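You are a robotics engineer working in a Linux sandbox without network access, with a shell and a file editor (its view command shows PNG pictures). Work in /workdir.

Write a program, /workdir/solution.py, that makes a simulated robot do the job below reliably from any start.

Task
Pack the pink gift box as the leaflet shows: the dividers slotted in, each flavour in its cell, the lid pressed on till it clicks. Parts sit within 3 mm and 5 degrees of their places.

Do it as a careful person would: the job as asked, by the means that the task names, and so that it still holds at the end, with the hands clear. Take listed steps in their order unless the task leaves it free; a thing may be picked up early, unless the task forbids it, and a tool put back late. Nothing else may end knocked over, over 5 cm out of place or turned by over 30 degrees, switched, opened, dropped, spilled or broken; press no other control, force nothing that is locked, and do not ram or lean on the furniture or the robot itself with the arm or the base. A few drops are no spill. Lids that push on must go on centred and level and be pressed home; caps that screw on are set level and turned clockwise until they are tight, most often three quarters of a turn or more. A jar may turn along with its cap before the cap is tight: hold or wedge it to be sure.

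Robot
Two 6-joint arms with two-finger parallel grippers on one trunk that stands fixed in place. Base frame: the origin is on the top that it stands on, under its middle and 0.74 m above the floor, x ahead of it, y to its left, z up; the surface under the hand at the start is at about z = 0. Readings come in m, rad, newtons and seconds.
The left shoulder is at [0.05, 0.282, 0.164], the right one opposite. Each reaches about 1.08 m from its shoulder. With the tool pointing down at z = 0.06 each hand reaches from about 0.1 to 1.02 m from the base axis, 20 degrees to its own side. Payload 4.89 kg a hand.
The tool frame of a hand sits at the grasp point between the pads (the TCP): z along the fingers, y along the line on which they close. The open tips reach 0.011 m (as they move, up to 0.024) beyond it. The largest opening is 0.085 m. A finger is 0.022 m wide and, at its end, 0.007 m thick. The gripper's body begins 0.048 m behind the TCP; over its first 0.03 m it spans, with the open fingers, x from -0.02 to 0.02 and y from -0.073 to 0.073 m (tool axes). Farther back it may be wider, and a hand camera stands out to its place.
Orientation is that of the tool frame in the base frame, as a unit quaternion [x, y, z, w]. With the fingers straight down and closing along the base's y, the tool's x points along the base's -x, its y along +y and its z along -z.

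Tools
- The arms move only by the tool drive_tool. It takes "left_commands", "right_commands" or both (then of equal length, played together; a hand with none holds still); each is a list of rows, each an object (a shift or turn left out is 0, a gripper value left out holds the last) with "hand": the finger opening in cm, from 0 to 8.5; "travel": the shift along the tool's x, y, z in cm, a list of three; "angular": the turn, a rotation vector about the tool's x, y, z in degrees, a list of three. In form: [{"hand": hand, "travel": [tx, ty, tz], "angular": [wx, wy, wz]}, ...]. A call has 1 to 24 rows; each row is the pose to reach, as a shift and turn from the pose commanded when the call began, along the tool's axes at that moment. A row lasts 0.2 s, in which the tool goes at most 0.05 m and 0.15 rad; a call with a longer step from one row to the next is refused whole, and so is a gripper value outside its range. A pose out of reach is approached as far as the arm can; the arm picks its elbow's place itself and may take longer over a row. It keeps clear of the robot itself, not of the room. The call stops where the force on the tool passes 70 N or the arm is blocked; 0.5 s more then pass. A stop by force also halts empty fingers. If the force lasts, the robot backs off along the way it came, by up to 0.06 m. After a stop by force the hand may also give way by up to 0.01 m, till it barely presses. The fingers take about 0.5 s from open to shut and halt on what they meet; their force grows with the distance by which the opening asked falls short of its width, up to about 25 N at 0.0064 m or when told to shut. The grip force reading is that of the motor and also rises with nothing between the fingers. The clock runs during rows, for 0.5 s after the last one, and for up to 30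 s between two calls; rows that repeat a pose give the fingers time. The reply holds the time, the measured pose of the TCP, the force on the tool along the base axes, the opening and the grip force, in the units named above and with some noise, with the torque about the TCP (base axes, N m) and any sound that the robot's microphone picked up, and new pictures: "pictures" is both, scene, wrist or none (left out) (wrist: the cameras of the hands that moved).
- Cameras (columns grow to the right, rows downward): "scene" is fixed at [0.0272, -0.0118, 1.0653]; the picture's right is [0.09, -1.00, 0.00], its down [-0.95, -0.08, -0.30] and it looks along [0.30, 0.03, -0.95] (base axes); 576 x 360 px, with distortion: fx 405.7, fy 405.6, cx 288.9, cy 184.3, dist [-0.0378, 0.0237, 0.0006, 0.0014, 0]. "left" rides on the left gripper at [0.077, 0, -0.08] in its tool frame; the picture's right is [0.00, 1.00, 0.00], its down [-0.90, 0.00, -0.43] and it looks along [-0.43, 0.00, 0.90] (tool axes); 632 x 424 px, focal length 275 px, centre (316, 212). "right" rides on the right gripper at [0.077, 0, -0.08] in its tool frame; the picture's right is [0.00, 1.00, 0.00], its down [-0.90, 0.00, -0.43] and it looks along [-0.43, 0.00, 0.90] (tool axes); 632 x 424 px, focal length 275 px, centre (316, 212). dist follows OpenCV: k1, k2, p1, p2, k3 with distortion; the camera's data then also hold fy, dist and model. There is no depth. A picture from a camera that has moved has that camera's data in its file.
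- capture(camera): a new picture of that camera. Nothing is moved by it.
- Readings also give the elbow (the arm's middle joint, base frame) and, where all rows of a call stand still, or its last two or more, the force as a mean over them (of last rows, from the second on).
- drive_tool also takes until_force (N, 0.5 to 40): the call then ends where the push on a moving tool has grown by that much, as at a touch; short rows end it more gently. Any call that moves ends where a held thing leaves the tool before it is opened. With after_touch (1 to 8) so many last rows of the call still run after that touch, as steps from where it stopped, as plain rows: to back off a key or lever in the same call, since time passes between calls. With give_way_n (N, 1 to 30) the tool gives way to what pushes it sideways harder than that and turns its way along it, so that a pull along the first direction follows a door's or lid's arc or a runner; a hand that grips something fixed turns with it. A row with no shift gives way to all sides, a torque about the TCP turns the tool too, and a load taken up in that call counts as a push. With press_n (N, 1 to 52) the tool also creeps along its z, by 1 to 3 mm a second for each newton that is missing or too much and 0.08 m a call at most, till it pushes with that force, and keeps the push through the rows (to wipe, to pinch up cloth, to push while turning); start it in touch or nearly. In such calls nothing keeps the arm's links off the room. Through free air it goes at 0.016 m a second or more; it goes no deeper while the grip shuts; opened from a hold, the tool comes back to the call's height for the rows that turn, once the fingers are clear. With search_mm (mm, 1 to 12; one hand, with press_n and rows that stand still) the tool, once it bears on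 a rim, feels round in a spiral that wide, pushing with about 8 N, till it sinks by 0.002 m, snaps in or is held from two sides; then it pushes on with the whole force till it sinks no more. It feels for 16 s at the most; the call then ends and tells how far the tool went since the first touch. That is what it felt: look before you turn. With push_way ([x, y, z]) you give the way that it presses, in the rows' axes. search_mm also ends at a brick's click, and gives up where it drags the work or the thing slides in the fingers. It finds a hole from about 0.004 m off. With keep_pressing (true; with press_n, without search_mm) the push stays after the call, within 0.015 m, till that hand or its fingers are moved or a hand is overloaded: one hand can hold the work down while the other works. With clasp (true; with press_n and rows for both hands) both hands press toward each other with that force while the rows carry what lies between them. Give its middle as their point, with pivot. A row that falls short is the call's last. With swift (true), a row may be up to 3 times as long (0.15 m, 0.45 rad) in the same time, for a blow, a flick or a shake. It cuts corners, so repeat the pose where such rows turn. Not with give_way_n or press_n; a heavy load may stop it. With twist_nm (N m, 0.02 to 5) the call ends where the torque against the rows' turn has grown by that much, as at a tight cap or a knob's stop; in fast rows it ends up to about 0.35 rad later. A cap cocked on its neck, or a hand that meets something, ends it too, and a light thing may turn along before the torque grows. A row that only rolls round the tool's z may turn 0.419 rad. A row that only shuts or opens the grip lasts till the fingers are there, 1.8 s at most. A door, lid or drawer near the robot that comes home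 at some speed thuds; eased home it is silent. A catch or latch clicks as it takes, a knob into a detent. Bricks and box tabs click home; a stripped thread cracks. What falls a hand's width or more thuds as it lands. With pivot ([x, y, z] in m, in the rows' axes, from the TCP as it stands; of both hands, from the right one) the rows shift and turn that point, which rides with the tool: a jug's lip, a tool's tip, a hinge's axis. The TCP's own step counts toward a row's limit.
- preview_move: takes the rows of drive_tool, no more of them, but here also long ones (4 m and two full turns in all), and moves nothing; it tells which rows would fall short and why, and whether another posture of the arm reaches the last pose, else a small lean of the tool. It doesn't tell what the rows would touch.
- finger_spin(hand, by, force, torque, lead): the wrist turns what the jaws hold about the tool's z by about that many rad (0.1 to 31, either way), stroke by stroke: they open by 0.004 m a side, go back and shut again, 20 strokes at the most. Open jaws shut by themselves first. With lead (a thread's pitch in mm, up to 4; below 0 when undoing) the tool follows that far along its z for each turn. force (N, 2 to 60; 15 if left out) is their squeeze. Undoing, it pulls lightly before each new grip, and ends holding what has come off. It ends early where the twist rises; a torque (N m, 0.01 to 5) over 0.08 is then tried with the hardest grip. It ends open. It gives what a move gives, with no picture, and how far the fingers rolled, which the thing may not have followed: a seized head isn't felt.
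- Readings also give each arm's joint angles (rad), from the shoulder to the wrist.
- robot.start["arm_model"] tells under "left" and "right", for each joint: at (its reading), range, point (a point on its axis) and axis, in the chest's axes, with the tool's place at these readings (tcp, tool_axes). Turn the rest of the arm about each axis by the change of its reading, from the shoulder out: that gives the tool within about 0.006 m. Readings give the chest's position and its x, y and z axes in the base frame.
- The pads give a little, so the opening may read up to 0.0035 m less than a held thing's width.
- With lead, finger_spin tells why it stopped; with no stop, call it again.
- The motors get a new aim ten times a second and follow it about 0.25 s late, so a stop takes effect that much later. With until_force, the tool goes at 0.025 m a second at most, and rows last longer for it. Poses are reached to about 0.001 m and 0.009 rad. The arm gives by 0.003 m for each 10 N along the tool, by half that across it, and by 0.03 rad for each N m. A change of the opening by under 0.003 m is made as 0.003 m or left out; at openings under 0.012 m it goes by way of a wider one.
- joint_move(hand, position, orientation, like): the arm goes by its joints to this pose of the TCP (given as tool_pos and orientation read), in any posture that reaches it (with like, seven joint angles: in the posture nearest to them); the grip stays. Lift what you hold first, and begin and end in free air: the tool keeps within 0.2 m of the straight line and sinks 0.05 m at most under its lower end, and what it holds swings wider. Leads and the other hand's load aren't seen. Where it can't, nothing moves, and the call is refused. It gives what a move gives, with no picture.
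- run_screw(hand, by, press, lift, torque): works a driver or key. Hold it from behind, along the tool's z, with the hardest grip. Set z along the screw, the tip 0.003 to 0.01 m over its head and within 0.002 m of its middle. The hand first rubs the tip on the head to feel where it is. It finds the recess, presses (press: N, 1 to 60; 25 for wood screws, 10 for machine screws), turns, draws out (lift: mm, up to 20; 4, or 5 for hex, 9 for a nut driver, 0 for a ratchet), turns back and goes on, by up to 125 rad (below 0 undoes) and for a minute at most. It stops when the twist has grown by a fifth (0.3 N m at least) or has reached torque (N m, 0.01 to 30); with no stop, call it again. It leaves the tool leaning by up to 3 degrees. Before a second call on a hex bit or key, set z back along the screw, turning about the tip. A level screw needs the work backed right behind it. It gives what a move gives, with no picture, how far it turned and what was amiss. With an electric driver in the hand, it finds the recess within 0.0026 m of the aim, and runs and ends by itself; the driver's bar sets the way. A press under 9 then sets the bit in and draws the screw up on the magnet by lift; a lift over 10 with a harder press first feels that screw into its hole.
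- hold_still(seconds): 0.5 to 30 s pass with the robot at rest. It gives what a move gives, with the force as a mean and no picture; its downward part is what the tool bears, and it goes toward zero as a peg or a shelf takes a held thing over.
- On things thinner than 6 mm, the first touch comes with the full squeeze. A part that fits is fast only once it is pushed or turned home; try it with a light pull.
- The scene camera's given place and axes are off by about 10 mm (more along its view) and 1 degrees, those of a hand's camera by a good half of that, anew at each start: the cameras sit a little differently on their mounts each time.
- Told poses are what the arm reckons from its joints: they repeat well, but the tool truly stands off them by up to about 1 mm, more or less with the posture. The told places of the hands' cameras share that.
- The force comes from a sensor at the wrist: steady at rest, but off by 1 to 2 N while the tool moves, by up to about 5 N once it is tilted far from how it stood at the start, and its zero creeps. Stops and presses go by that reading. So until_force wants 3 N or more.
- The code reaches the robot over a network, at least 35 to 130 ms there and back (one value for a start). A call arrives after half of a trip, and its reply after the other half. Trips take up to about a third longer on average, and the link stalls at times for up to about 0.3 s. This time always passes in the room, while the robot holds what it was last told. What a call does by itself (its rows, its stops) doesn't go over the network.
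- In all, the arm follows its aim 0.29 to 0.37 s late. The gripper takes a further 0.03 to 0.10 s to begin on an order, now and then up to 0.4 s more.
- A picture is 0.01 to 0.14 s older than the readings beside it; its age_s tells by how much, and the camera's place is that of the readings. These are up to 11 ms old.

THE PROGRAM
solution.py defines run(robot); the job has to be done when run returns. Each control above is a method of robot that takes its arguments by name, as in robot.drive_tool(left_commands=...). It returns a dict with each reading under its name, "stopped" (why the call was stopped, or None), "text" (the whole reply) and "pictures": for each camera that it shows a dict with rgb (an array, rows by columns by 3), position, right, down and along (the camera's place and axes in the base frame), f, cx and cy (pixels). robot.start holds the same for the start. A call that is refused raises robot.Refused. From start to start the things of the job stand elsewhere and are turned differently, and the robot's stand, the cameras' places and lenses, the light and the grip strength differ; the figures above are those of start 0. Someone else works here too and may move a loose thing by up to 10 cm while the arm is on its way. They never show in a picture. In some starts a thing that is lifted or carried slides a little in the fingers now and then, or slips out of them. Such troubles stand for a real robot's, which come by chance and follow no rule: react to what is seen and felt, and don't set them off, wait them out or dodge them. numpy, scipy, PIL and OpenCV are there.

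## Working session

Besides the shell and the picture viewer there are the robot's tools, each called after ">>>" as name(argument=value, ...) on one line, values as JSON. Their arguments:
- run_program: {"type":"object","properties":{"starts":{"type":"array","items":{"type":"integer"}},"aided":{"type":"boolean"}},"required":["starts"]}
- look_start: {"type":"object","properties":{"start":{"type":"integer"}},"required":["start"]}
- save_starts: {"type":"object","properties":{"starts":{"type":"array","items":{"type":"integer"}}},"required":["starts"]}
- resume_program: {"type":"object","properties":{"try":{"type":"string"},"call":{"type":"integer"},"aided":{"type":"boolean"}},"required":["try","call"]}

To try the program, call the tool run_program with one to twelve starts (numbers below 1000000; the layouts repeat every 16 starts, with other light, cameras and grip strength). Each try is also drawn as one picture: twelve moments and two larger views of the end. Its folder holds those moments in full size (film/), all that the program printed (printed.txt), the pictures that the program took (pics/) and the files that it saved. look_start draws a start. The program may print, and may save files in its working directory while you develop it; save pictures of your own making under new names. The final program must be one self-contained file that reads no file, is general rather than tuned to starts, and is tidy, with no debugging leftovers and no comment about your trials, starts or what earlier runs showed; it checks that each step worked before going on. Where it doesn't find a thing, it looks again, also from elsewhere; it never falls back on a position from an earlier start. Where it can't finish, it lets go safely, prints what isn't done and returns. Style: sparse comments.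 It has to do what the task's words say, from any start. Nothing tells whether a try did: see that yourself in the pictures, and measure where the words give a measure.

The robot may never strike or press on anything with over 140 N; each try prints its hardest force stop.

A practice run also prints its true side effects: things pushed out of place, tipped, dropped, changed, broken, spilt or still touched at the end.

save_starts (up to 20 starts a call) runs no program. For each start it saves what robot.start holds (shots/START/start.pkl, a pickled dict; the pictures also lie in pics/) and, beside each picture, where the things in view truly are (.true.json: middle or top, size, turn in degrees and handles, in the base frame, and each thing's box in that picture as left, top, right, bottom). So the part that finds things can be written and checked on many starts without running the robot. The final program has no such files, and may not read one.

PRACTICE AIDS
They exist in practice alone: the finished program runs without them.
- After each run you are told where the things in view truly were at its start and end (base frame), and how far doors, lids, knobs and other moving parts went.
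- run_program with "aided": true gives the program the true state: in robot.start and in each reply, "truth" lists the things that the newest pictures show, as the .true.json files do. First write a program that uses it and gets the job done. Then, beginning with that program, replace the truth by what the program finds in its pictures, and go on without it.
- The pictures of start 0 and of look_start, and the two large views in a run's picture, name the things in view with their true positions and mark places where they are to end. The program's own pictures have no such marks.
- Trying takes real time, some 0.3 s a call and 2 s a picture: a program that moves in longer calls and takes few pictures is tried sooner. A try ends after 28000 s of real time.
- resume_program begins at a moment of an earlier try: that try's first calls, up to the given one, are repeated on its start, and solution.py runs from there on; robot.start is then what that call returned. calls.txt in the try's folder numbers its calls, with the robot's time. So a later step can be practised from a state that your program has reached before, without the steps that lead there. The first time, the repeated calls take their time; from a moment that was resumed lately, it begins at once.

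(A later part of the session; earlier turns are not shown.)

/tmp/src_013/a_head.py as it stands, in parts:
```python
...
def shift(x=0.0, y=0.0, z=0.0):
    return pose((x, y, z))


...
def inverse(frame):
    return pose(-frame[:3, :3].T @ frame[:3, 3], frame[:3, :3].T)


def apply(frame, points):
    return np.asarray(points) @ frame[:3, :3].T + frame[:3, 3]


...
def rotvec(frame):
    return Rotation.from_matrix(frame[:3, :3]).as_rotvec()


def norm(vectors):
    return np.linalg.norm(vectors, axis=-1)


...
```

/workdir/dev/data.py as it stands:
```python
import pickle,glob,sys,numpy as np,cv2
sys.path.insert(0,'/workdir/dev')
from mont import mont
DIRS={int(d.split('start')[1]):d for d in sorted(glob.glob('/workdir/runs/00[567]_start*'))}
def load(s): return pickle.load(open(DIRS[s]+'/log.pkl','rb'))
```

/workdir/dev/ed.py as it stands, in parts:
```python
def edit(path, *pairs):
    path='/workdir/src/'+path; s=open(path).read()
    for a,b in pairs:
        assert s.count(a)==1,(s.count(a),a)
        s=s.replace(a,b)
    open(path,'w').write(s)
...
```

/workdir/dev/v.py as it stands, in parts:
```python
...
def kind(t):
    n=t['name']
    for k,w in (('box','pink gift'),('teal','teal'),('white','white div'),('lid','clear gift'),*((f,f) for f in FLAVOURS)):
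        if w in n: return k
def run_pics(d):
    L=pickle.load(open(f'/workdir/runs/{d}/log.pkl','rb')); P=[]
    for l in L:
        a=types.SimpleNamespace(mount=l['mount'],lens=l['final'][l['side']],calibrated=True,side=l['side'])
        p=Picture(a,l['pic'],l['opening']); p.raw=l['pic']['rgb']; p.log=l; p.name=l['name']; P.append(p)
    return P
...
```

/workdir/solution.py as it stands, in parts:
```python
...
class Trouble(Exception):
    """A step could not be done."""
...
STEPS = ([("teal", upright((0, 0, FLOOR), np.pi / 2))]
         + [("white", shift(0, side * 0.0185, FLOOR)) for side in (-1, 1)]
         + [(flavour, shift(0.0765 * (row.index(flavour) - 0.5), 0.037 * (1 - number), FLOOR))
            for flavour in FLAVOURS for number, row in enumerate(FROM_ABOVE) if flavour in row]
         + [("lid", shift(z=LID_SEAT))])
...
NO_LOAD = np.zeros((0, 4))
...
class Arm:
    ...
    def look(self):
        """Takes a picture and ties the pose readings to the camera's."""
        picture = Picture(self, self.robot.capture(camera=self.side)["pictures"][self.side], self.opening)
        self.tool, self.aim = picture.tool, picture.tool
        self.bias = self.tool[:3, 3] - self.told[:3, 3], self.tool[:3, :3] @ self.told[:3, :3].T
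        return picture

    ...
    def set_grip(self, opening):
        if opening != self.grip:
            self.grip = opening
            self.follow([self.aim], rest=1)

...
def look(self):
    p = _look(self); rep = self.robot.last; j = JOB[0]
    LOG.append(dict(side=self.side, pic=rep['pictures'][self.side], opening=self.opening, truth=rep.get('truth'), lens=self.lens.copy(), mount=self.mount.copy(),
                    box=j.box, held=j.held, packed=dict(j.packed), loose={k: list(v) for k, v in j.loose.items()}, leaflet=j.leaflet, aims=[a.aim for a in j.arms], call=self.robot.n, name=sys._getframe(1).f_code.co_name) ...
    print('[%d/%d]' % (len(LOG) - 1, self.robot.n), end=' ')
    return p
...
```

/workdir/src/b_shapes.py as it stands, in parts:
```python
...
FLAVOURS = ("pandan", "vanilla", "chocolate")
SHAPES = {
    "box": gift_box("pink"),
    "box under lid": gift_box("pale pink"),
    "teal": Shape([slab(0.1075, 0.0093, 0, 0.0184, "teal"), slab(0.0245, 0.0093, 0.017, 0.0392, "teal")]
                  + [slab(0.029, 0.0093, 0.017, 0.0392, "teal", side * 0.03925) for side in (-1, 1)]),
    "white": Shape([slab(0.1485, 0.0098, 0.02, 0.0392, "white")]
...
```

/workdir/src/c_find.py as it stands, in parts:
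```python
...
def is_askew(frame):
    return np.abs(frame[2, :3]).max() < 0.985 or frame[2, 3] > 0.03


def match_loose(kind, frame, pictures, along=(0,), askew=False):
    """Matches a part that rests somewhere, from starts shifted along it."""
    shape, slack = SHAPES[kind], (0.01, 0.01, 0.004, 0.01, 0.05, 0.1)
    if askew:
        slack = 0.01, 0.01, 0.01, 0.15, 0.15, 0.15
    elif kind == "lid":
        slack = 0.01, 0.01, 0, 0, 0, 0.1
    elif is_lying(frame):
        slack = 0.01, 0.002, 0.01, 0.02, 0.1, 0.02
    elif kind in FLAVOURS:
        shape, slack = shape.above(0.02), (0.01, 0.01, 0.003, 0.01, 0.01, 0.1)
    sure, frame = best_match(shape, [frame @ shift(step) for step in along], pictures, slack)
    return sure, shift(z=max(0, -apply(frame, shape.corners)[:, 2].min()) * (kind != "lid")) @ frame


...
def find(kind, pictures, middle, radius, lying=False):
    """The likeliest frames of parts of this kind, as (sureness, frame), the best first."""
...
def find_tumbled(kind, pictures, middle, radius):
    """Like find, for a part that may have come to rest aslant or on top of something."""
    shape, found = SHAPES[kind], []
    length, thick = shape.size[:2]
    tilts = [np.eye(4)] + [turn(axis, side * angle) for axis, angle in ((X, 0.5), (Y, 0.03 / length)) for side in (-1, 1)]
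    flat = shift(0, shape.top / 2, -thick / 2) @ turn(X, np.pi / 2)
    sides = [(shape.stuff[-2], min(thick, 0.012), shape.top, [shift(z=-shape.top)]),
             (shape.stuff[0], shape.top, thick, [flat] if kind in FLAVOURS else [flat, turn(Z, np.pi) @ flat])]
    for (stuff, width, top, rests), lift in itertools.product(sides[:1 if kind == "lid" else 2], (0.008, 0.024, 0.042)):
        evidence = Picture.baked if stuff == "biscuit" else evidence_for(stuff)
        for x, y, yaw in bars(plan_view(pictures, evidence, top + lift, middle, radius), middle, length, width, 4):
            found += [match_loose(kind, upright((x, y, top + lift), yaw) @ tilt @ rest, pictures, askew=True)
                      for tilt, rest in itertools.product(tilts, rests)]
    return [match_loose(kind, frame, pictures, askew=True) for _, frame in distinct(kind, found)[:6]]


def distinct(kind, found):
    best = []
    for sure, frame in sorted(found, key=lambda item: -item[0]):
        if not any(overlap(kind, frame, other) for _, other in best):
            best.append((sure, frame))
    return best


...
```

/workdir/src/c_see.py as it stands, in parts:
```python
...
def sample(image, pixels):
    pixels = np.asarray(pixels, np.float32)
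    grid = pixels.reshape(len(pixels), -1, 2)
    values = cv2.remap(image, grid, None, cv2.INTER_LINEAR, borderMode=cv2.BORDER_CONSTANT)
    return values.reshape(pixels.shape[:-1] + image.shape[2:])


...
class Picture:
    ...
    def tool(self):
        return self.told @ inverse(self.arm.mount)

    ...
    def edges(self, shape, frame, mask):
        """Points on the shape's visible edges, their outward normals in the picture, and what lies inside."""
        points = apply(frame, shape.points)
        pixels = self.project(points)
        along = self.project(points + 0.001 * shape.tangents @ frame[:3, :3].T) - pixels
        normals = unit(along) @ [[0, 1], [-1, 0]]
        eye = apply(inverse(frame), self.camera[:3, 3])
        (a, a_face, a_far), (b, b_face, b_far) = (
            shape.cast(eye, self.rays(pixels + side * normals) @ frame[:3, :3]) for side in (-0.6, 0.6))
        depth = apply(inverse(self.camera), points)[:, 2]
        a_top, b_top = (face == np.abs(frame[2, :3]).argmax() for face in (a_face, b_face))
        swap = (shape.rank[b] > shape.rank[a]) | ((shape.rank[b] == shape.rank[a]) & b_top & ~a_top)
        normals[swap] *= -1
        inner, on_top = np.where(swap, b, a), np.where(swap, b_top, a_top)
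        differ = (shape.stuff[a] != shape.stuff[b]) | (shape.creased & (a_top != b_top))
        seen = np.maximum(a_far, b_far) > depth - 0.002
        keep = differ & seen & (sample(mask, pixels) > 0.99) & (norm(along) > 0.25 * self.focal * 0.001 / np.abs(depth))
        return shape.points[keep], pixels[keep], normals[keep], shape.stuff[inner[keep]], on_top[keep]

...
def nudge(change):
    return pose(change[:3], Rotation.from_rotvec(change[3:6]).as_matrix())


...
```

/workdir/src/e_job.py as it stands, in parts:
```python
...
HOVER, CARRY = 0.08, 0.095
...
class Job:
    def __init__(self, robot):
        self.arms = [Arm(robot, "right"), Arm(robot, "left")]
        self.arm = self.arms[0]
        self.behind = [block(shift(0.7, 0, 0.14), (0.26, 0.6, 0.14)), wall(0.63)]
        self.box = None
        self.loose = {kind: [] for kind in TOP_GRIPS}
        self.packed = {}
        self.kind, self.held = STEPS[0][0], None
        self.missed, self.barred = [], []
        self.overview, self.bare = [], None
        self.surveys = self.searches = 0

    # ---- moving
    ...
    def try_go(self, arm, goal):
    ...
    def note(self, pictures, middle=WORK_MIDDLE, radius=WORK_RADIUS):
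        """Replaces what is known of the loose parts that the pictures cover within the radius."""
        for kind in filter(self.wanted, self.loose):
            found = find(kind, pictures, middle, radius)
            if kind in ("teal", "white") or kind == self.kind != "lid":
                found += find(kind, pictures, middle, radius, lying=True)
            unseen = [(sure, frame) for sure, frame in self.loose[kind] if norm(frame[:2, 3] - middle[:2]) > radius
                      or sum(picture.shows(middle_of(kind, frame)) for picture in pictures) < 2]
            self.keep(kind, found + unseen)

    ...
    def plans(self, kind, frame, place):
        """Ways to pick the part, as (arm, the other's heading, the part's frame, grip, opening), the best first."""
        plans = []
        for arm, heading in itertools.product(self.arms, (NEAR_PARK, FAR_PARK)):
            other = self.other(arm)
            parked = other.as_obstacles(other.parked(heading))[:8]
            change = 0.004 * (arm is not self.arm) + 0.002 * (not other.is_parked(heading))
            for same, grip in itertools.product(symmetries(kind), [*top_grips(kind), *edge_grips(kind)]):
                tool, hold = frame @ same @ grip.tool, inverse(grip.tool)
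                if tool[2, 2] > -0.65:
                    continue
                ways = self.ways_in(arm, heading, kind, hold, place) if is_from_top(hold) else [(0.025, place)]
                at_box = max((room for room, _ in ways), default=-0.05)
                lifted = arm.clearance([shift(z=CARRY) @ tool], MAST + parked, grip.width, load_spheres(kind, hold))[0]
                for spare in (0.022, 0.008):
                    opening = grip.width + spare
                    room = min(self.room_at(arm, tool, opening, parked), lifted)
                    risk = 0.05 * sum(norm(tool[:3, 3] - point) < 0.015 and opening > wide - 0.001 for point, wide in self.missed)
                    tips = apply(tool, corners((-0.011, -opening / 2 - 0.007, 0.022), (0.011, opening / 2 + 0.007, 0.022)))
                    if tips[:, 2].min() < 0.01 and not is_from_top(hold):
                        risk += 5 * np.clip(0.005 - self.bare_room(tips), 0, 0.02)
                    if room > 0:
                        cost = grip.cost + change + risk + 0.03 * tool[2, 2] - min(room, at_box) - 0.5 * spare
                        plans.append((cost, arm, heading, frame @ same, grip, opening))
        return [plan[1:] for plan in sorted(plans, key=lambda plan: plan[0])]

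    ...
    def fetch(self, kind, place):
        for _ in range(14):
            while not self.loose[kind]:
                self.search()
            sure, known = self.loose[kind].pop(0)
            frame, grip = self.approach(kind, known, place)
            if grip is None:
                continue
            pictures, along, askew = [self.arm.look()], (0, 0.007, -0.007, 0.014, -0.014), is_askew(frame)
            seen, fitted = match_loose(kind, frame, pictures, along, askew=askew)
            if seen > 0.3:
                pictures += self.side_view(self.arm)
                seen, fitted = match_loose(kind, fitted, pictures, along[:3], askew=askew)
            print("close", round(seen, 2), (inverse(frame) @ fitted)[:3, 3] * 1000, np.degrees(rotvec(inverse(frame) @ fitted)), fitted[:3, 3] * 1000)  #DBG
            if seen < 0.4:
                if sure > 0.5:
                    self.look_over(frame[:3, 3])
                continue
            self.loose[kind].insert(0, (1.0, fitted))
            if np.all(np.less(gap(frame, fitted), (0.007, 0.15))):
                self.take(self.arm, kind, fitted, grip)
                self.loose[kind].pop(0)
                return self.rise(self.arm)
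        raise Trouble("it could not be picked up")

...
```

```bash
cd /workdir && cat dev/tum2.py dev/tum.py dev/drop.py dev/wrap.py dev/v.py dev/res.py dev/o.sh build.sh dev/ed.py; ls runs
```

```text
from tum import *
import sys
for s in drops(sys.argv[1].split(',')):
    if len(s.Q)>3 or not s.t: continue
    if len(sys.argv)>2 and s.t['tilt'] in (0,90) and s.t['foot_top_z'][0]<0.01 and s.t['foot_top_z'][1]<0.07: continue
    t0=time.time(); m=s.fell[:2]
    A=find(s.kind,s.Q,m,0.2)+(find(s.kind,s.Q,m,0.2,True) if s.kind!='lid' else [])
    B=find_tumbled(s.kind,s.Q,m,0.2)
    allc={tuple(t['centre']):kind(t) for q in s.Q for t in q.log['truth'] if kind(t)}
    def d(F):
        out=[]
        for sure,f in distinct(s.kind,F)[:3]:
            if sure<0.25: continue
            c=apply(f,[0,0,BULK[s.kind][2]/2 if s.kind!='lid' else 0.0315]); n=min(allc,key=lambda x:norm(x-c))
            out.append('%.2f:%s%.0f'%(sure,'*' if list(n)==s.t['centre'] else allc[n][0],1000*norm(n-c))+(' t%.0f'%np.degrees(np.arccos(abs(f[2,1 if s.kind in FLAVOURS else 2]))) if list(n)==s.t['centre'] else ''))
        return ' '.join(out)
    print(s.run[4:],s.i,s.kind[:4],s.t['tilt'],s.t['foot_top_z'],'| A',d(A),'| B',d(B),'| %.0fs'%(time.time()-t0),flush=True)
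from v import *
def drops(pat=('019',)):
    out=[]
    for d in sorted(sum((glob.glob(f'/workdir/runs/{p}_start*') for p in pat),[])):
        P=run_pics(d.split('/')[-1]); G={}
        for i,p in enumerate(P):
            if 'drop' in p.log: G.setdefault(p.log['drop'][2],[]).append(i)
        for g in G.values():
            Q=[P[i] for i in g]; k,fell,_=Q[0].log['drop']
            T={tuple(t['centre']):t for q in Q for t in q.log['truth'] if kind(t)==k}
            t=min(T.values(),key=lambda t:norm(t['centre'][:2]-fell[:2])) if T else None
            out.append(types.SimpleNamespace(run=d.split('/')[-1],i=g[0],Q=Q,kind=k,fell=fell,t=t,all=list(T.values())))
    return out
if __name__=='__main__':
    ims=[]
    for s in drops():
        t=s.t; print(s.run,s.i,s.kind,len(s.Q),t and (t['centre'],t['tilt'],t['foot_top_z']),'moved %.0f'%(1000*norm(t['centre'][:2]-s.fell[:2])) if t else '')
        if t and s.kind in FLAVOURS+('lid',) or t and t['tilt'] not in (0,90):
            q=s.Q[min(1,len(s.Q)-1)]; u,v_=q.project(np.array(t['centre'])).astype(int)
            im=cv2.copyMakeBorder(q.raw,70,70,70,70,cv2.BORDER_CONSTANT)[max(v_,0):max(v_,0)+140,max(u,0):max(u,0)+140]
            if im.shape[:2]==(140,140):
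                im=cv2.resize(im,(210,210),interpolation=cv2.INTER_CUBIC); cv2.putText(im,f'{s.run[9:]}/{s.i}',(2,14),0,0.5,(0,0,255),1); ims.append(im)
    while len(ims)%7: ims.append(ims[0]*0)
    cv2.imwrite('/tmp/a.png',np.vstack([np.hstack(ims[i:i+7]) for i in range(0,len(ims),7)])[...,::-1])

def drop_all(self):
    rng = np.random.default_rng(int(self.box[0, 3] * 1e5))
    todo = [(k, f) for k, v in self.loose.items() for s, f in v if s > 0.6]
    for i in rng.permutation(len(todo)):
        kind, frame = todo[i]
        self.kind = kind; self.searches = 5
        self.loose[kind] = [(1.0, frame)] + [it for it in self.loose[kind] if not overlap(kind, frame, it[1])]
        print('==', kind)
        try:
            self.fetch(kind, [p for k, p in STEPS if k == kind][0])
            arm = self.arm
            far = rng.choice([0.004, 0.015, 0.04]); a = rng.uniform(0, 7)
            goal = shift(far * np.cos(a), far * np.sin(a), -0.015) @ arm.aim @ nudge(np.r_[0, 0, 0, rng.normal(0, 1, 3) * (0.04, 0.04, 0.03 + 5 * far)])
            self.try_go(arm, goal)
            fell = (arm.tool @ self.held[1])[:3, 3]
            self.held, arm.load = None, NO_LOAD
            arm.set_grip(0.085)
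            pics = self.views_around(fell)
            for l in LOG[-len(pics):]: l['drop'] = kind, fell, i
        except Trouble as t:
            print('trouble', t)
            try: self.free_hands()
            except Trouble: pass
Job.pack_all = drop_all


import pickle, sys, traceback, time
np.set_printoptions(precision=2, suppress=True, linewidth=200, legacy='1.25')
LOG = []
_run = run
class Spy:
    def __init__(s, r): s.r = r; s.start = r.start; s.Refused = r.Refused; s.n = 0
    def __getattr__(s, k):
        f = getattr(s.r, k)
        def g(**kw):
            rep = f(**kw); s.n += 1; s.last = rep
            odd = [(a, b) for a, b in rep.items() if not a.startswith(('left', 'right', 'chest', 'pictures', 'truth', 'text', 'stopped', 'taken', 'head')) and a != 't']
            if odd and k != 'preview_move': print('  ODD', s.n, k, str(odd)[:400])
            return rep
        return g
_look = Arm.look
def look(self):
    p = _look(self); rep = self.robot.last; j = JOB[0]
    LOG.append(dict(side=self.side, pic=rep['pictures'][self.side], opening=self.opening, truth=rep.get('truth'), lens=self.lens.copy(), mount=self.mount.copy(),
                    box=j.box, held=j.held, packed=dict(j.packed), loose={k: list(v) for k, v in j.loose.items()}, leaflet=j.behind, aims=[a.aim for a in j.arms], call=self.robot.n, name=sys._getframe(1).f_code.co_name))
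    print('[%d/%d]' % (len(LOG) - 1, self.robot.n), end=' ')
    return p
Arm.look = look
JOB = []
_init = Job.__init__
def init(self, robot): JOB.append(self); _init(self, robot)
Job.__init__ = init
def run(robot):
    out = sys.stdout; sys.stdout = open('out.txt', 'w', buffering=1); t0 = time.time()
    try: _run(Spy(robot))
    except BaseException: traceback.print_exc(file=sys.stdout)
    print('END cpu %.0f real %.0f' % (time.process_time(), time.time() - t0))
    for l in LOG: l['final'] = {a.side: a.lens for a in JOB[0].arms}
    pickle.dump(LOG, open('log.pkl', 'wb'))
    sys.stdout = out
    print(''.join(open('out.txt').readlines()[-3:])[-400:])
import sys,types,time; sys.path.insert(0,'/workdir/dev')
from data import *
import os
for f in ['a_head','b_shapes','c_see','c_find','d_arm','e_job']:
    if os.path.exists(f'/workdir/src/{f}.py'): exec(compile(open(f'/workdir/src/{f}.py').read(),f,'exec'))
np.set_printoptions(precision=2,suppress=True,linewidth=160)
def tframe(t): return upright([*t['centre'][:2],t['foot_top_z'][0]],np.radians(t['yaw']))
def pics(s,cal=None,log=None):
    L,T=log or load(s); arms={}
    for k in('left','right'):
        Ms=[inverse(l['tool'])@told_camera(l['pic']) for l in L if l['side']==k]
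        M=pose(np.mean([m[:3,3] for m in Ms],0),Rotation.from_matrix([m[:3,:3] for m in Ms]).mean().as_matrix())
        arms[k]=types.SimpleNamespace(mount=M,lens=np.eye(4),calibrated=False,side=k)
    if cal:
        for k in arms: arms[k].lens=cal[s,k][0]; arms[k].calibrated=True
    P=[]
    for l in L:
        p=Picture(arms[l['side']],l['pic'],l['opening']); p.name=l['name']; p.raw=l['pic']['rgb']; P.append(p)
    return arms,P,T
def draw(p,items,k=2,mask=True):
    im=cv2.resize(p.raw,None,fx=k,fy=k,interpolation=cv2.INTER_CUBIC)
    m=p.open_view()
    if mask:
        for c in cv2.findContours(cv2.resize(m,None,fx=k,fy=k).astype(np.uint8),cv2.RETR_LIST,cv2.CHAIN_APPROX_NONE)[0]: cv2.polylines(im,[c],True,(0,160,255),1)
    for sh,F in items:
        for px in p.edges(sh,F,m)[1]: cv2.circle(im,tuple((((px+0.5)*k-0.5)*16).round().astype(int)),16,(0,0,255),-1,cv2.LINE_AA,4)
    return im
def kind(t):
    n=t['name']
    for k,w in (('box','pink gift'),('teal','teal'),('white','white div'),('lid','clear gift'),*((f,f) for f in FLAVOURS)):
        if w in n: return k
def run_pics(d):
    L=pickle.load(open(f'/workdir/runs/{d}/log.pkl','rb')); P=[]
    for l in L:
        a=types.SimpleNamespace(mount=l['mount'],lens=l['final'][l['side']],calibrated=True,side=l['side'])
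        p=Picture(a,l['pic'],l['opening']); p.raw=l['pic']['rgb']; p.log=l; p.name=l['name']; P.append(p)
    return P
def show_fit(p,k=3,crop=None):
    """draws the last fit's found edge points for a one-picture fit"""
    im=cv2.resize(p.raw,None,fx=k,fy=k,interpolation=cv2.INTER_CUBIC)
    found,r,clear=fit.last[:3]; pts,px,nm,_=found[0]
    P=lambda q:tuple((((q+0.5)*k-0.5)*16).round().astype(int))
    for q,n,e,c in zip(px,nm,r,clear):
        cv2.circle(im,P(q+e*n),20,(0,0,255),-1,cv2.LINE_AA,4)
        if c>0.15: cv2.circle(im,P(q),16,(0,255,0) if c>0.4 else (255,255,0),-1,cv2.LINE_AA,4)
    return im[crop[2]*k:crop[3]*k,crop[0]*k:crop[1]*k] if crop else im
"""res.py RUN...: one compact line per event of interest"""
import sys,re,glob
for d in sorted(sum((glob.glob('/workdir/runs/'+a+'*') for a in sys.argv[1:]),[])):
    try: L=open(d+'/out.txt').read().split('\n')
    except Exception: print(d,'no out'); continue
    out=[];taps=prev=0
    def flush():
        global taps,prev
        if taps>1: out.append(f'taps{taps-1}')
        if prev: out.append(f'P{prev}')
        taps=prev=0
    for l in L:
        l=re.sub(r'(\[\d+/\d+\] *)+',lambda m:m.group(0).split()[-1]+' ',l); at=(re.findall(r'\[(\d+/\d+)\]',l) or [''])[0]; l=re.sub(r'\[\d+/\d+\] *','',l).strip()
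        if at: last=at
        if l.startswith('=='): flush(); out.append('|'+l[3:7])
        elif l.startswith('in '): taps+=1
        elif l.startswith('PREVIEW'): prev+=1
        elif l.startswith('plan'): w=l.split(); out.append(w[2][0].upper()+('f' if w[3]=='2.65' else '')+('e' if float(w[4])>=0.1 else ''))
        elif l.startswith(('seated',)):
            q=float(l.split()[2]); flush()
            if q<0.6: out.append(f'seat{q}')
        elif l.startswith('held'):
            if float(l.split()[1])<0.65: out.append('held'+l.split()[1])
        elif l.startswith('box'):
            if float(l.split()[1])<0.8: out.append('box'+l.split()[1])
        elif l.startswith('close'):
            if float(l.split()[1])<0.65: out.append('close'+l.split()[1])
        elif l.startswith('lid ') :
            if 'snap' in l and 'snap' not in out[-1]: out.append('snap@'+re.findall(r'\[(.*?)\]',l)[1].split()[-1])
        elif l.startswith(('noted','gripped','leaflet','calibrated','handover')) or not l or 'heard' in l and 'snap' in l: pass
        elif l.startswith(('File','~','self.','job.','return','try')): pass
        else: out.append(f'<{last} '+re.sub(r' +',' ',l)[:70]+'>')
    flush(); print(d.split('/')[-1],' '.join(out))
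#!/bin/bash
# compact view of a run's out.txt: o.sh RUN [from-pattern] [to-pattern]
sed 's/PREVIEW.*$/P/' /workdir/runs/$1/out.txt | grep -v "stops so far\|^  File\|^P$" | sed -n "/${2:-.}/,/${3:-^END}/p" | sed 's/  */ /g; s/\[ /[/g; s/ \]/]/g' | cut -c1-${W:-170}
#!/bin/bash
cd /workdir
if [ "$1" = final ]; then cat src/a_head.py src/b_shapes.py src/c_see.py src/c_find.py src/d_arm.py src/e_job.py | grep -v '#DBG$' > solution.py
else cat src/a_head.py src/b_shapes.py src/c_see.py src/c_find.py src/d_arm.py src/e_job.py dev/wrap.py > solution.py; fi
python -m py_compile solution.py && wc -l solution.py
def edit(path, *pairs):
    path='/workdir/src/'+path; s=open(path).read()
    for a,b in pairs:
        assert s.count(a)==1,(s.count(a),a)
        s=s.replace(a,b)
    open(path,'w').write(s)
def span(path,a,b,new):
    path='/workdir/src/'+path; s=open(path).read(); i=s.index(a); j=s.index(b,i) if b else len(s)
    open(path,'w').write(s[:i]+new+s[j:])
002_start1
003_start0
004_start1
005_start1
005_start13
006_start0
006_start10
006_start11
006_start12
006_start2
006_start3
006_start4
006_start5
006_start6
006_start7
006_start8
006_start9
007_start14
007_start15
007_start17
007_start29
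008_start11
009_start11
010_start11
010_start8
011_start11
012_start10
012_start11
012_start2
013_start1
013_start10
013_start11
013_start2
014_start10
014_start13
014_start3
014_start8
015_start10
015_start13
015_start3
015_start8
016_start0
016_start11
016_start14
016_start2
016_start4
016_start5
016_start7
016_start9
017_start4
018_start12
018_start15
018_start21
018_start6
019_start12
019_start15
019_start21
019_start6
```

```bash
cd /workdir && python - <<'E'
import sys; sys.path.insert(0,'dev')
from ed import *
edit('c_see.py',("keep = differ & seen & (sample(mask, pixels) > 0.99) & (norm(along) > 0.25 * self.focal * 0.001 / np.abs(depth))",
"""keep = differ & seen & (inner >= 0) & (sample(mask, pixels) > 0.99)
        keep &= norm(along) > 0.25 * self.focal * 0.001 / np.abs(depth)"""))
E
cd dev && time python tum2.py 019 odd
```

```text
start12 18 vani 24 [0.0, 0.044] | A 0.87:v3 0.57:*12 t0 0.31:c35 | B 0.79:*4 t14 0.76:v8 0.51:c35 | 5s
start12 27 vani 90 [0.0, 0.086] | A 0.63:*10 t90 0.54:v11 0.32:p51 | B 0.81:*2 t90 0.77:v1 0.60:c23 | 7s
start12 37 pand 0 [0.024, 0.046] | A 0.86:p2 0.71:v4 0.38:p54 | B 0.94:*1 t2 0.80:p6 0.72:v4 | 7s
start15 23 pand 180 [0.024, 0.046] | A 0.87:p2 0.32:v33 | B 0.74:*2 t6 0.73:p2 0.26:v5 | 6s
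start15 33 choc 35 [0.012, 0.065] | A 0.87:c2 0.25:*38 t0 | B 0.74:p2 0.72:c2 0.65:*7 t11 | 6s
start15 43 pand 180 [0.024, 0.046] | A 0.30:*26 t0 | B 0.81:*6 t5 0.78:p16 0.62:c19 | 6s
start15 48 whit 103 [0.0, 0.019] | A 0.77:w1 0.69:*5 t89 0.64:l136 | B 0.82:*8 t76 0.78:w1 0.75:l185 | 6s
start15 52 vani 147 [0.013, 0.064] | A 0.55:*29 t1 0.50:v8 | B 0.79:v16 0.71:p6 0.69:*18 t2 | 6s
start21 23 pand 180 [0.024, 0.046] | A 0.92:p2 0.41:v37 0.36:c36 | B 0.83:p7 0.77:*1 t7 0.58:v25 | 6s
start21 28 lid 3 [0.0, 0.072] | A 0.99:*5 t0 | B 0.99:*2 t1 0.34:b185 | 2s
start21 53 pand 90 [0.024, 0.085] | A 0.90:*6 t90 0.78:v0 0.66:p24 | B 0.85:*4 t85 0.83:v10 0.77:p14 | 7s
start21 58 choc 36 [0.012, 0.065] | A 0.76:c2 0.35:p59 0.34:*32 t0 | B 0.70:v1 0.68:p14 0.67:c13 | 7s
start6 47 vani 147 [0.013, 0.064] | A 0.85:v2 0.57:*29 t1 0.33:p25 | B 0.78:p4 0.73:*26 t8 0.70:p3 | 7s
start6 52 choc 157 [0.0, 0.046] | A 0.56:*15 t1 0.31:p26 0.29:v36 | B 0.86:p1 0.84:*4 t17 0.60:p23 | 7s
start6 57 choc 90 [0.024, 0.085] | A 0.78:*3 t90 0.58:c13 0.36:p24 | B 0.84:p1 0.76:c6 0.74:p9 | 7s
real	1m34.065s
user	1m32.705s
sys	0m0.658s
```

```bash
cd /workdir && grep -l "slipped" runs/*/out.txt | while read f; do echo "$f $(grep -c 'slipped' $f) $(grep 'slipped' $f | sed 's/\[[0-9/]*\] *//g' | cut -d: -f1 | tr '\n' ' ')"; done; python dev/res.py 015 016 | cut -c1-900
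```

```text
runs/013_start11/out.txt 1 chocolate 
runs/013_start2/out.txt 1 white 
runs/015_start10/out.txt 1 white 
runs/015_start8/out.txt 2 white lid 
runs/016_start2/out.txt 3 chocolate chocolate chocolate 
runs/016_start9/out.txt 1 white 
runs/019_start12/out.txt 1 trouble it slipped out of the fingers 
015_start10 |teal R taps1 |whit R |whit R <29/138 ODD 145 drive_tool [('heard', 'thud')]> <29/138 STOP stopped in row 4 (right hand): the held thing left the tool; the > <29/138 white: it slipped out of the fingers> R |pand R P2 |pand L |vani L |vani L |choc L |choc L |lid L box0.72 <80/441 sought box 0.49339583723698277 [0.12 0.16]> <83/450 sought box 0.3831513452793059 [0.12 0.16]> <87/462 sought box 0.5787484926902491 [0.12 0.16]> <91/475 sought box 0.45755266854290666 [0.12 0.16]> <91/475 lid: the box was not found> L box0.74 <97/527 sought box 0.5139472089319808 [0.12 0.16]> <100/542 sought box 0.08602999607810508 [0.82 0.26]> <104/554 sought box 0.6221138214830284 [0.12 0.16]> snap@27.44 box0.76 P6 <108/583 END cpu 40 real 1071>
015_start13 |teal Lf taps7 |whit Lf |whit Lf |pand Lf |pand Lf |vani Lf |vani Lf taps1 |choc Lf |choc Lf |lid Lf snap@31.14 box0.7 <75/444 END cpu 28 real 826>
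015_start3 |teal R taps7 |whit R taps4 |whit R taps9 |pand R taps1 |pand Rf |vani Rf |vani Rf |choc Rf |choc Rf |lid Rf snap@22.98 box0.71 <75/465 END cpu 28 real 859>
015_start8 |teal R taps3 |whit R |whit R <29/142 STOP stopped in row 3 (right hand): the held thing left the tool; the > <29/142 white: it slipped out of the fingers> Re taps41 |pand L |pand L |vani L |vani L |choc L |choc L |lid L <81/534 STOP stopped in row 3 (left hand): the held thing left the tool; the c> <81/534 lid: it slipped out of the fingers> L snap@22.1 box0.76 <88/586 END cpu 34 real 1107>
016_start0 |teal Lf <17/75 STOP None ["row 15 (row 15: the arm would meet the robot's body; short> <17/75 missed [0.13 1.15 0.56] [-0.47 -0.12 -6.08]> <17/75 teal: the fingers did not get it> Lf taps2 P2 |whit Lf |whit Lf |pand Lf |pand Lf |vani Lf |vani Lf |choc Lf |choc Lf |lid Lf snap@23.58 box0.74 <77/453 END cpu 33 real 952>
016_start11 |teal R held0.64 held0.57 held0.57 |whit R |whit R taps3 |pand Rf |pand Rf |vani Rf |vani Rf |choc Rf |choc Rf held0.59 held0.59 |lid Rf box0.75 snap@19.23 box0.5 <75/432 END cpu 34 real 919>
016_start14 |teal R taps1 |whit R |whit R R |pand R |pand Rf |vani Rf |vani Rf |choc Rf |choc Rf |lid Rf snap@22.87 <77/434 END cpu 33 real 924>
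016_start2 |teal R P6 |whit R |whit R |pand R |pand R |vani R |vani R |choc R |choc R held0.39 held0.42 <66/368 chocolate: it does not sit in the fingers as it should> R held0.46 held0.46 held0.32 held0.32 <70/395 chocolate: it does not sit in the fingers as it should> R <72/413 ODD 420 drive_tool [('heard', 'thud')]> <72/413 STOP stopped in row 4 (right hand): the held thing left the tool; the > <72/413 chocolate: it slipped out of the fingers> R held0.37 held0.37 <78/447 chocolate: it does not sit in the fingers as it should> R <80/463 STOP stopped in row 3 (right hand): the held thing left the tool; the > <80/463 chocolate: it slipped out of the fingers> R held0.33 held0.33 <86/496 chocolate: it does not sit in the fingers as it should> R held0.35 held0.35 <89/521 chocolate: it does not sit in the fingers as it should> R <91/537 STOP stopped in row 3 (right hand): the held thing left 
016_start4 |teal R |whit L <23/105 ODD 112 drive_tool [('the right upper arm leant on something, up to 5 > |whit L taps2 |pand L |pand L box0.69 <46/239 sought box 0.9753029944576143 [ 0.18 -0.05]> box0.76 box0.78 |vani L box0.72 <56/288 sought box 0.9696413509091462 [ 0.18 -0.05]> box0.79 |vani L |choc L box0.68 <72/373 sought box 0.9614875596281945 [ 0.18 -0.05]> box0.76 |choc L |lid L <84/440 missed [-0.27 0.14 0.31] [0.36 0.31 0.09]> <84/440 lid: the fingers did not get it> L close0.0 L snap@31.39 box0.73 <92/500 END cpu 38 real 1034>
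016_start5 |teal R |whit R |whit R taps1 |pand R |pand Rf |vani Rf box0.76 |vani Rf |choc Rf |choc Rf |lid Rf snap@25.09 box0.79 <75/427 END cpu 32 real 925>
016_start7 |teal Lf |whit Lf taps5 |whit Lf |pand Lf |pand Lf |vani Lf |vani Lf |choc Lf held0.56 held0.63 held0.63 taps2 |choc Lf |lid Lf snap@15.62 box0.79 <77/455 END cpu 34 real 1095>
016_start9 |teal Lf |whit Lf <23/104 STOP stopped in row 3 (left hand): the held thing left the tool; the c> <23/104 white: it slipped out of the fingers> Lf |whit Lf |pand Lf |pand Lf |vani Lf |vani Lf |choc Lf |choc Rf held0.63 |lid Rf snap@18.73 box0.7 <80/455 END cpu 35 real 968>
```

```bash
cd /workdir/dev && python tum.py | tail -50
```

```text
019_start12 18 vanilla 2 ([0.335, 0.355, 0.022], 24, [0.0, 0.044]) moved 64
019_start12 22 chocolate 3 ([0.184, 0.234, 0.039], 90, [0.008, 0.069]) moved 3
019_start12 27 vanilla 3 ([0.281, 0.196, 0.043], 90, [0.0, 0.086]) moved 32
019_start12 32 white 3 ([0.075, -0.168, 0.02], 0, [0.0, 0.04]) moved 2
019_start12 37 pandan 3 ([0.238, 0.223, 0.035], 0, [0.024, 0.046]) moved 23
019_start12 44 white 3 ([0.2, 0.067, 0.005], 90, [0.0, 0.01]) moved 22
019_start12 54 teal 3 ([0.097, 0.044, 0.005], 90, [0.0, 0.01]) moved 42
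019_start15 18 chocolate 3 ([0.316, 0.155, 0.039], 90, [0.008, 0.069]) moved 6
019_start15 23 pandan 3 ([0.284, 0.274, 0.035], 180, [0.024, 0.046]) moved 27
019_start15 28 lid 3 ([0.4, -0.186, 0.032], 0, [0.0, 0.063]) moved 13
019_start15 33 chocolate 3 ([0.266, 0.256, 0.039], 35, [0.012, 0.065]) moved 17
019_start15 38 vanilla 3 ([0.405, 0.232, 0.039], 90, [0.008, 0.069]) moved 98
019_start15 43 pandan 3 ([0.343, 0.188, 0.035], 180, [0.024, 0.046]) moved 27
019_start15 48 white 2 ([0.314, -0.21, 0.009], 103, [0.0, 0.019]) moved 35
019_start15 52 vanilla 3 ([0.386, 0.234, 0.038], 147, [0.013, 0.064]) moved 26
019_start15 57 teal 3 ([0.107, -0.076, 0.02], 0, [0.0, 0.04]) moved 49
019_start21 18 white 3 ([0.286, -0.232, 0.028], 0, [0.008, 0.048]) moved 3
019_start21 23 pandan 3 ([0.187, 0.19, 0.035], 180, [0.024, 0.046]) moved 21
019_start21 28 lid 3 ([0.413, -0.229, 0.036], 3, [0.0, 0.072]) moved 13
019_start21 33 teal 3 ([0.176, 0.053, 0.005], 90, [0.0, 0.01]) moved 16
019_start21 38 vanilla 3 ([0.365, 0.313, 0.011], 0, [0.0, 0.022]) moved 52
019_start21 43 chocolate 3 ([0.156, 0.282, 0.039], 90, [0.008, 0.069]) moved 2
019_start21 48 vanilla 3 ([0.262, 0.054, 0.031], 90, [0.0, 0.061]) moved 89
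019_start21 53 pandan 3 ([0.231, 0.283, 0.055], 90, [0.024, 0.085]) moved 1
019_start21 58 chocolate 3 ([0.161, 0.191, 0.039], 36, [0.012, 0.065]) moved 20
019_start21 63 white 3 ([0.103, -0.101, 0.02], 0, [0.0, 0.04]) moved 3
019_start6 0 lid 40 ([0.499, -0.345, 0.032], 0, [0.0, 0.063]) moved 1
019_start6 42 teal 3 ([0.121, -0.073, 0.02], 0, [0.0, 0.04]) moved 0
019_start6 47 vanilla 3 ([0.3, 0.237, 0.038], 147, [0.013, 0.064]) moved 17
019_start6 52 chocolate 3 ([0.149, 0.194, 0.023], 157, [0.0, 0.046]) moved 62
019_start6 57 chocolate 3 ([0.216, 0.117, 0.055], 90, [0.024, 0.085]) moved 2
```

View /tmp/a.png

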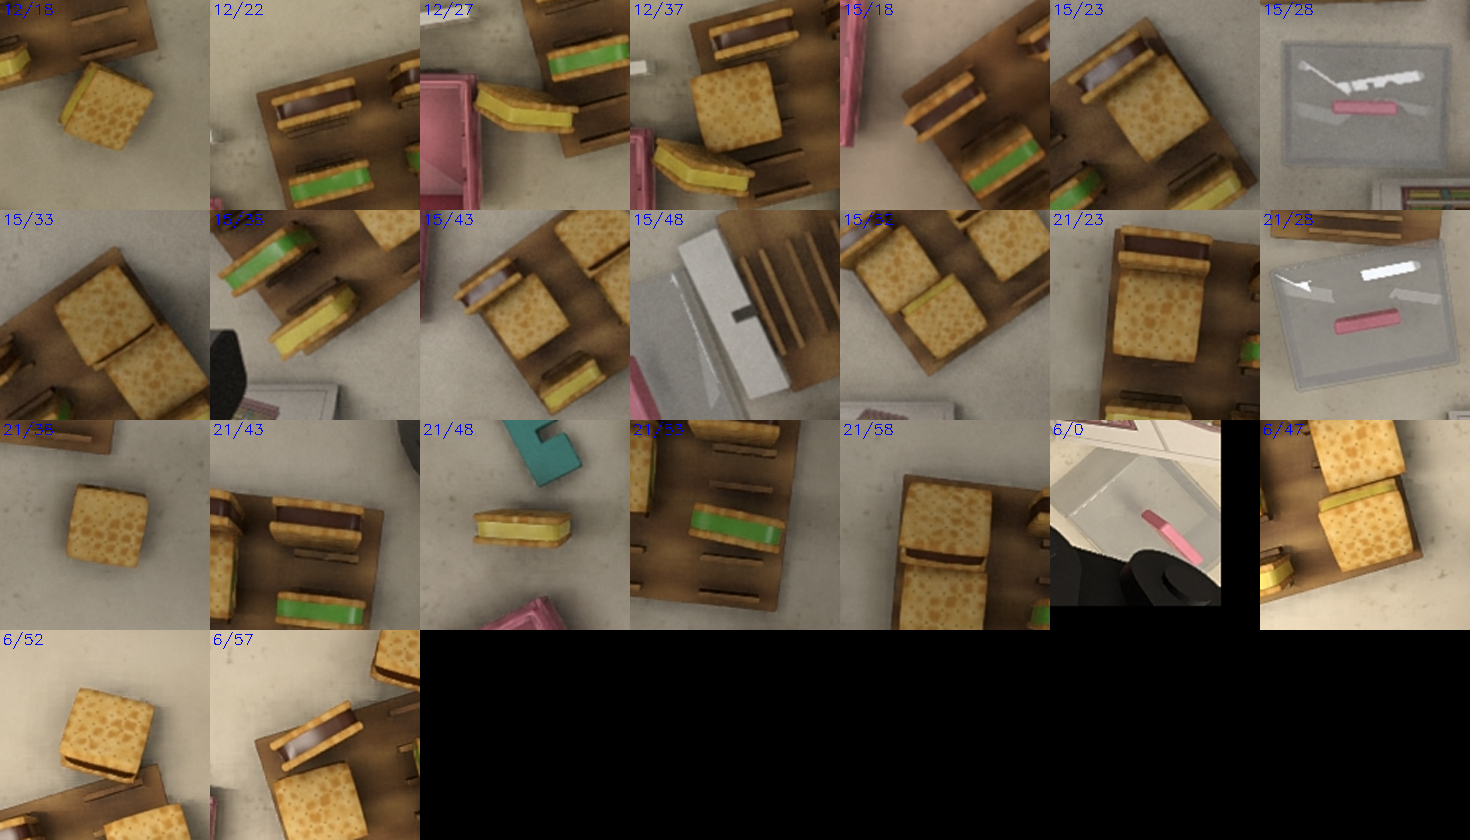

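```bash
cd /workdir/dev && cat > k18.py <<'E'
from v import *
import sys
R={}
for d in sorted(sum((glob.glob(f'/workdir/runs/{p}_start*') for p in sys.argv[1].split(',')),[])):
    P=run_pics(d.split('/')[-1])
    for i,p in enumerate(P[:-1]):
        if p.name!='fetch' or P[i+1].name=='fetch' or P[i+1].log['held']: continue
        Q=[p,P[i+1]]; tgt=(p.tool@shift(z=HOVER+0.02))[:3,3]
        T=[t for t in p.log['truth'] if kind(t) not in (None,'box')]
        if not T: continue
        t=min(T,key=lambda t:norm(t['centre'][:2]-tgt[:2])); k=kind(t)
        c=np.array(t['centre'])
        if t['tilt']!=(90 if k in FLAVOURS else 0): continue
        F=find(k,Q,c[:2],0.1)
        if not F: continue
        f=min(F,key=lambda it:norm(it[1][:2,3]-c[:2]))[1]
        a=match_loose(k,f,Q); b=match_loose(k,f@nudge(np.array([.002,.002,.002,.06,.05,.03])),Q,askew=True); b=match_loose(k,b[1],Q,askew=True)
        top=SHAPES[k].top
        e=inverse(a[1])@b[1]
        R.setdefault('cr' if k in FLAVOURS else k,[]).append(np.r_[a[0],b[0],(apply(e,[0,0,top-0.01])-[0,0,top-0.01])*1000,np.degrees(rotvec(e))])
for k,v in R.items():
    v=np.array(v); print(k,len(v),'mean',v.mean(0),'\n   maxabs',np.abs(v).max(0),'min',v[:,:2].min(0),'\n   rms',np.sqrt((v**2).mean(0)))
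E
time python k18.py 016
```

```text
teal 9 mean [ 0.93  0.84 -0.14  0.4   0.16  2.15  0.21 -0.07] 
   maxabs [1.   0.98 0.37 0.79 0.63 4.22 0.41 0.22] min [0.82 0.75] 
   rms [0.93 0.84 0.25 0.5  0.32 2.79 0.27 0.13]
white 16 mean [ 0.92  0.89 -0.1   0.37  0.17  2.06  0.14 -0.02] 
   maxabs [0.98 0.97 0.39 0.92 0.92 4.19 0.53 0.2 ] min [0.86 0.85] 
   rms [0.92 0.89 0.18 0.49 0.34 2.65 0.23 0.09]
cr 55 mean [ 0.85  0.73  0.06  0.02  0.09  0.14  0.63 -0.07] 
   maxabs [0.99 0.99 0.56 0.27 0.91 1.73 2.98 0.54] min [0.72 0.64] 
   rms [0.85 0.73 0.2  0.09 0.2  0.54 1.26 0.16]
lid 9 mean [ 0.96  0.94  0.57  0.05 -1.17  0.15  0.16  0.09] 
   maxabs [0.99 1.   1.22 0.65 2.07 3.14 3.07 0.76] min [0.94 0.82] 
   rms [0.96 0.94 0.72 0.35 1.28 2.06 1.59 0.35]
real	0m31.748s
user	0m30.486s
sys	0m1.085s
```

```bash
cd /workdir && python - <<'E'
import sys; sys.path.insert(0,'dev')
from ed import *
edit('c_find.py',
("return np.abs(frame[2, :3]).max() < 0.985 or frame[2, 3] > 0.03","return np.abs(frame[2, :3]).max() < 0.997 or frame[2, 3] > 0.014"),
("""    return sure, shift(z=max(0, -apply(frame, shape.corners)[:, 2].min()) * (kind != "lid")) @ frame
""","""    return sure, shift(z=-min(0, frame[2, 3], *apply(frame, shape.corners)[:, 2])) @ frame
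"""),
("""    return [match_loose(kind, frame, pictures, askew=True) for _, frame in distinct(kind, found)[:6]]
""","""    found = [match_loose(kind, frame, pictures, askew=True) for _, frame in distinct(kind, found)[:6]]
    return [(0.88 * sure, frame) for sure, frame in found]
"""))
edit('e_job.py',
("self.kind, self.held = STEPS[0][0], None","self.kind = self.held = None"),
("""                found += find(kind, pictures, middle, radius, lying=True)
""","""                found += find(kind, pictures, middle, radius, lying=True)
            if kind == self.kind:
                found += find_tumbled(kind, pictures, middle, radius)
"""),
("if tips[:, 2].min() < 0.01 and","if tips[:, 2].min() < 0.026 and"),
("""            pictures, along, askew = [self.arm.look()], (0, 0.007, -0.007, 0.014, -0.014), is_askew(frame)
""","""            pictures, along = [self.arm.look()], (0, 0.007, -0.007, 0.014, -0.014)
            askew = is_askew(frame) or bool(self.missed)
"""),
("        self.searches = 0\n        for attempt","        self.searches, self.missed = 0, []\n        for attempt"))
E
cat > dev/drop2.py <<'E'

_fetch, DROPPED = Job.fetch, set()
def fetch(self, kind, place):
    _fetch(self, kind, place)
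    step = len(self.packed)
    if step in DROPPED or step not in DROP_STEPS: return
    DROPPED.add(step)
    rng = np.random.default_rng(int(self.box[0, 3] * 1e3) + step)
    arm = self.arm
    far = rng.choice([0.006, 0.015, 0.025]); a = rng.uniform(0, 7)
    goal = shift(far * np.cos(a), far * np.sin(a), -0.015) @ arm.aim @ nudge(np.r_[0, 0, 0, rng.normal(0, 1, 3) * (0.04, 0.04, 0.03 + 5 * far)])
    self.try_go(arm, goal)
    arm.load = NO_LOAD
    arm.set_grip(0.085)
    raise Trouble("DROPPED")
Job.fetch = fetch
DROP_STEPS = range(10)
E
./build.sh && cat dev/drop2.py >> solution.py
```

```text
1587 solution.py
```

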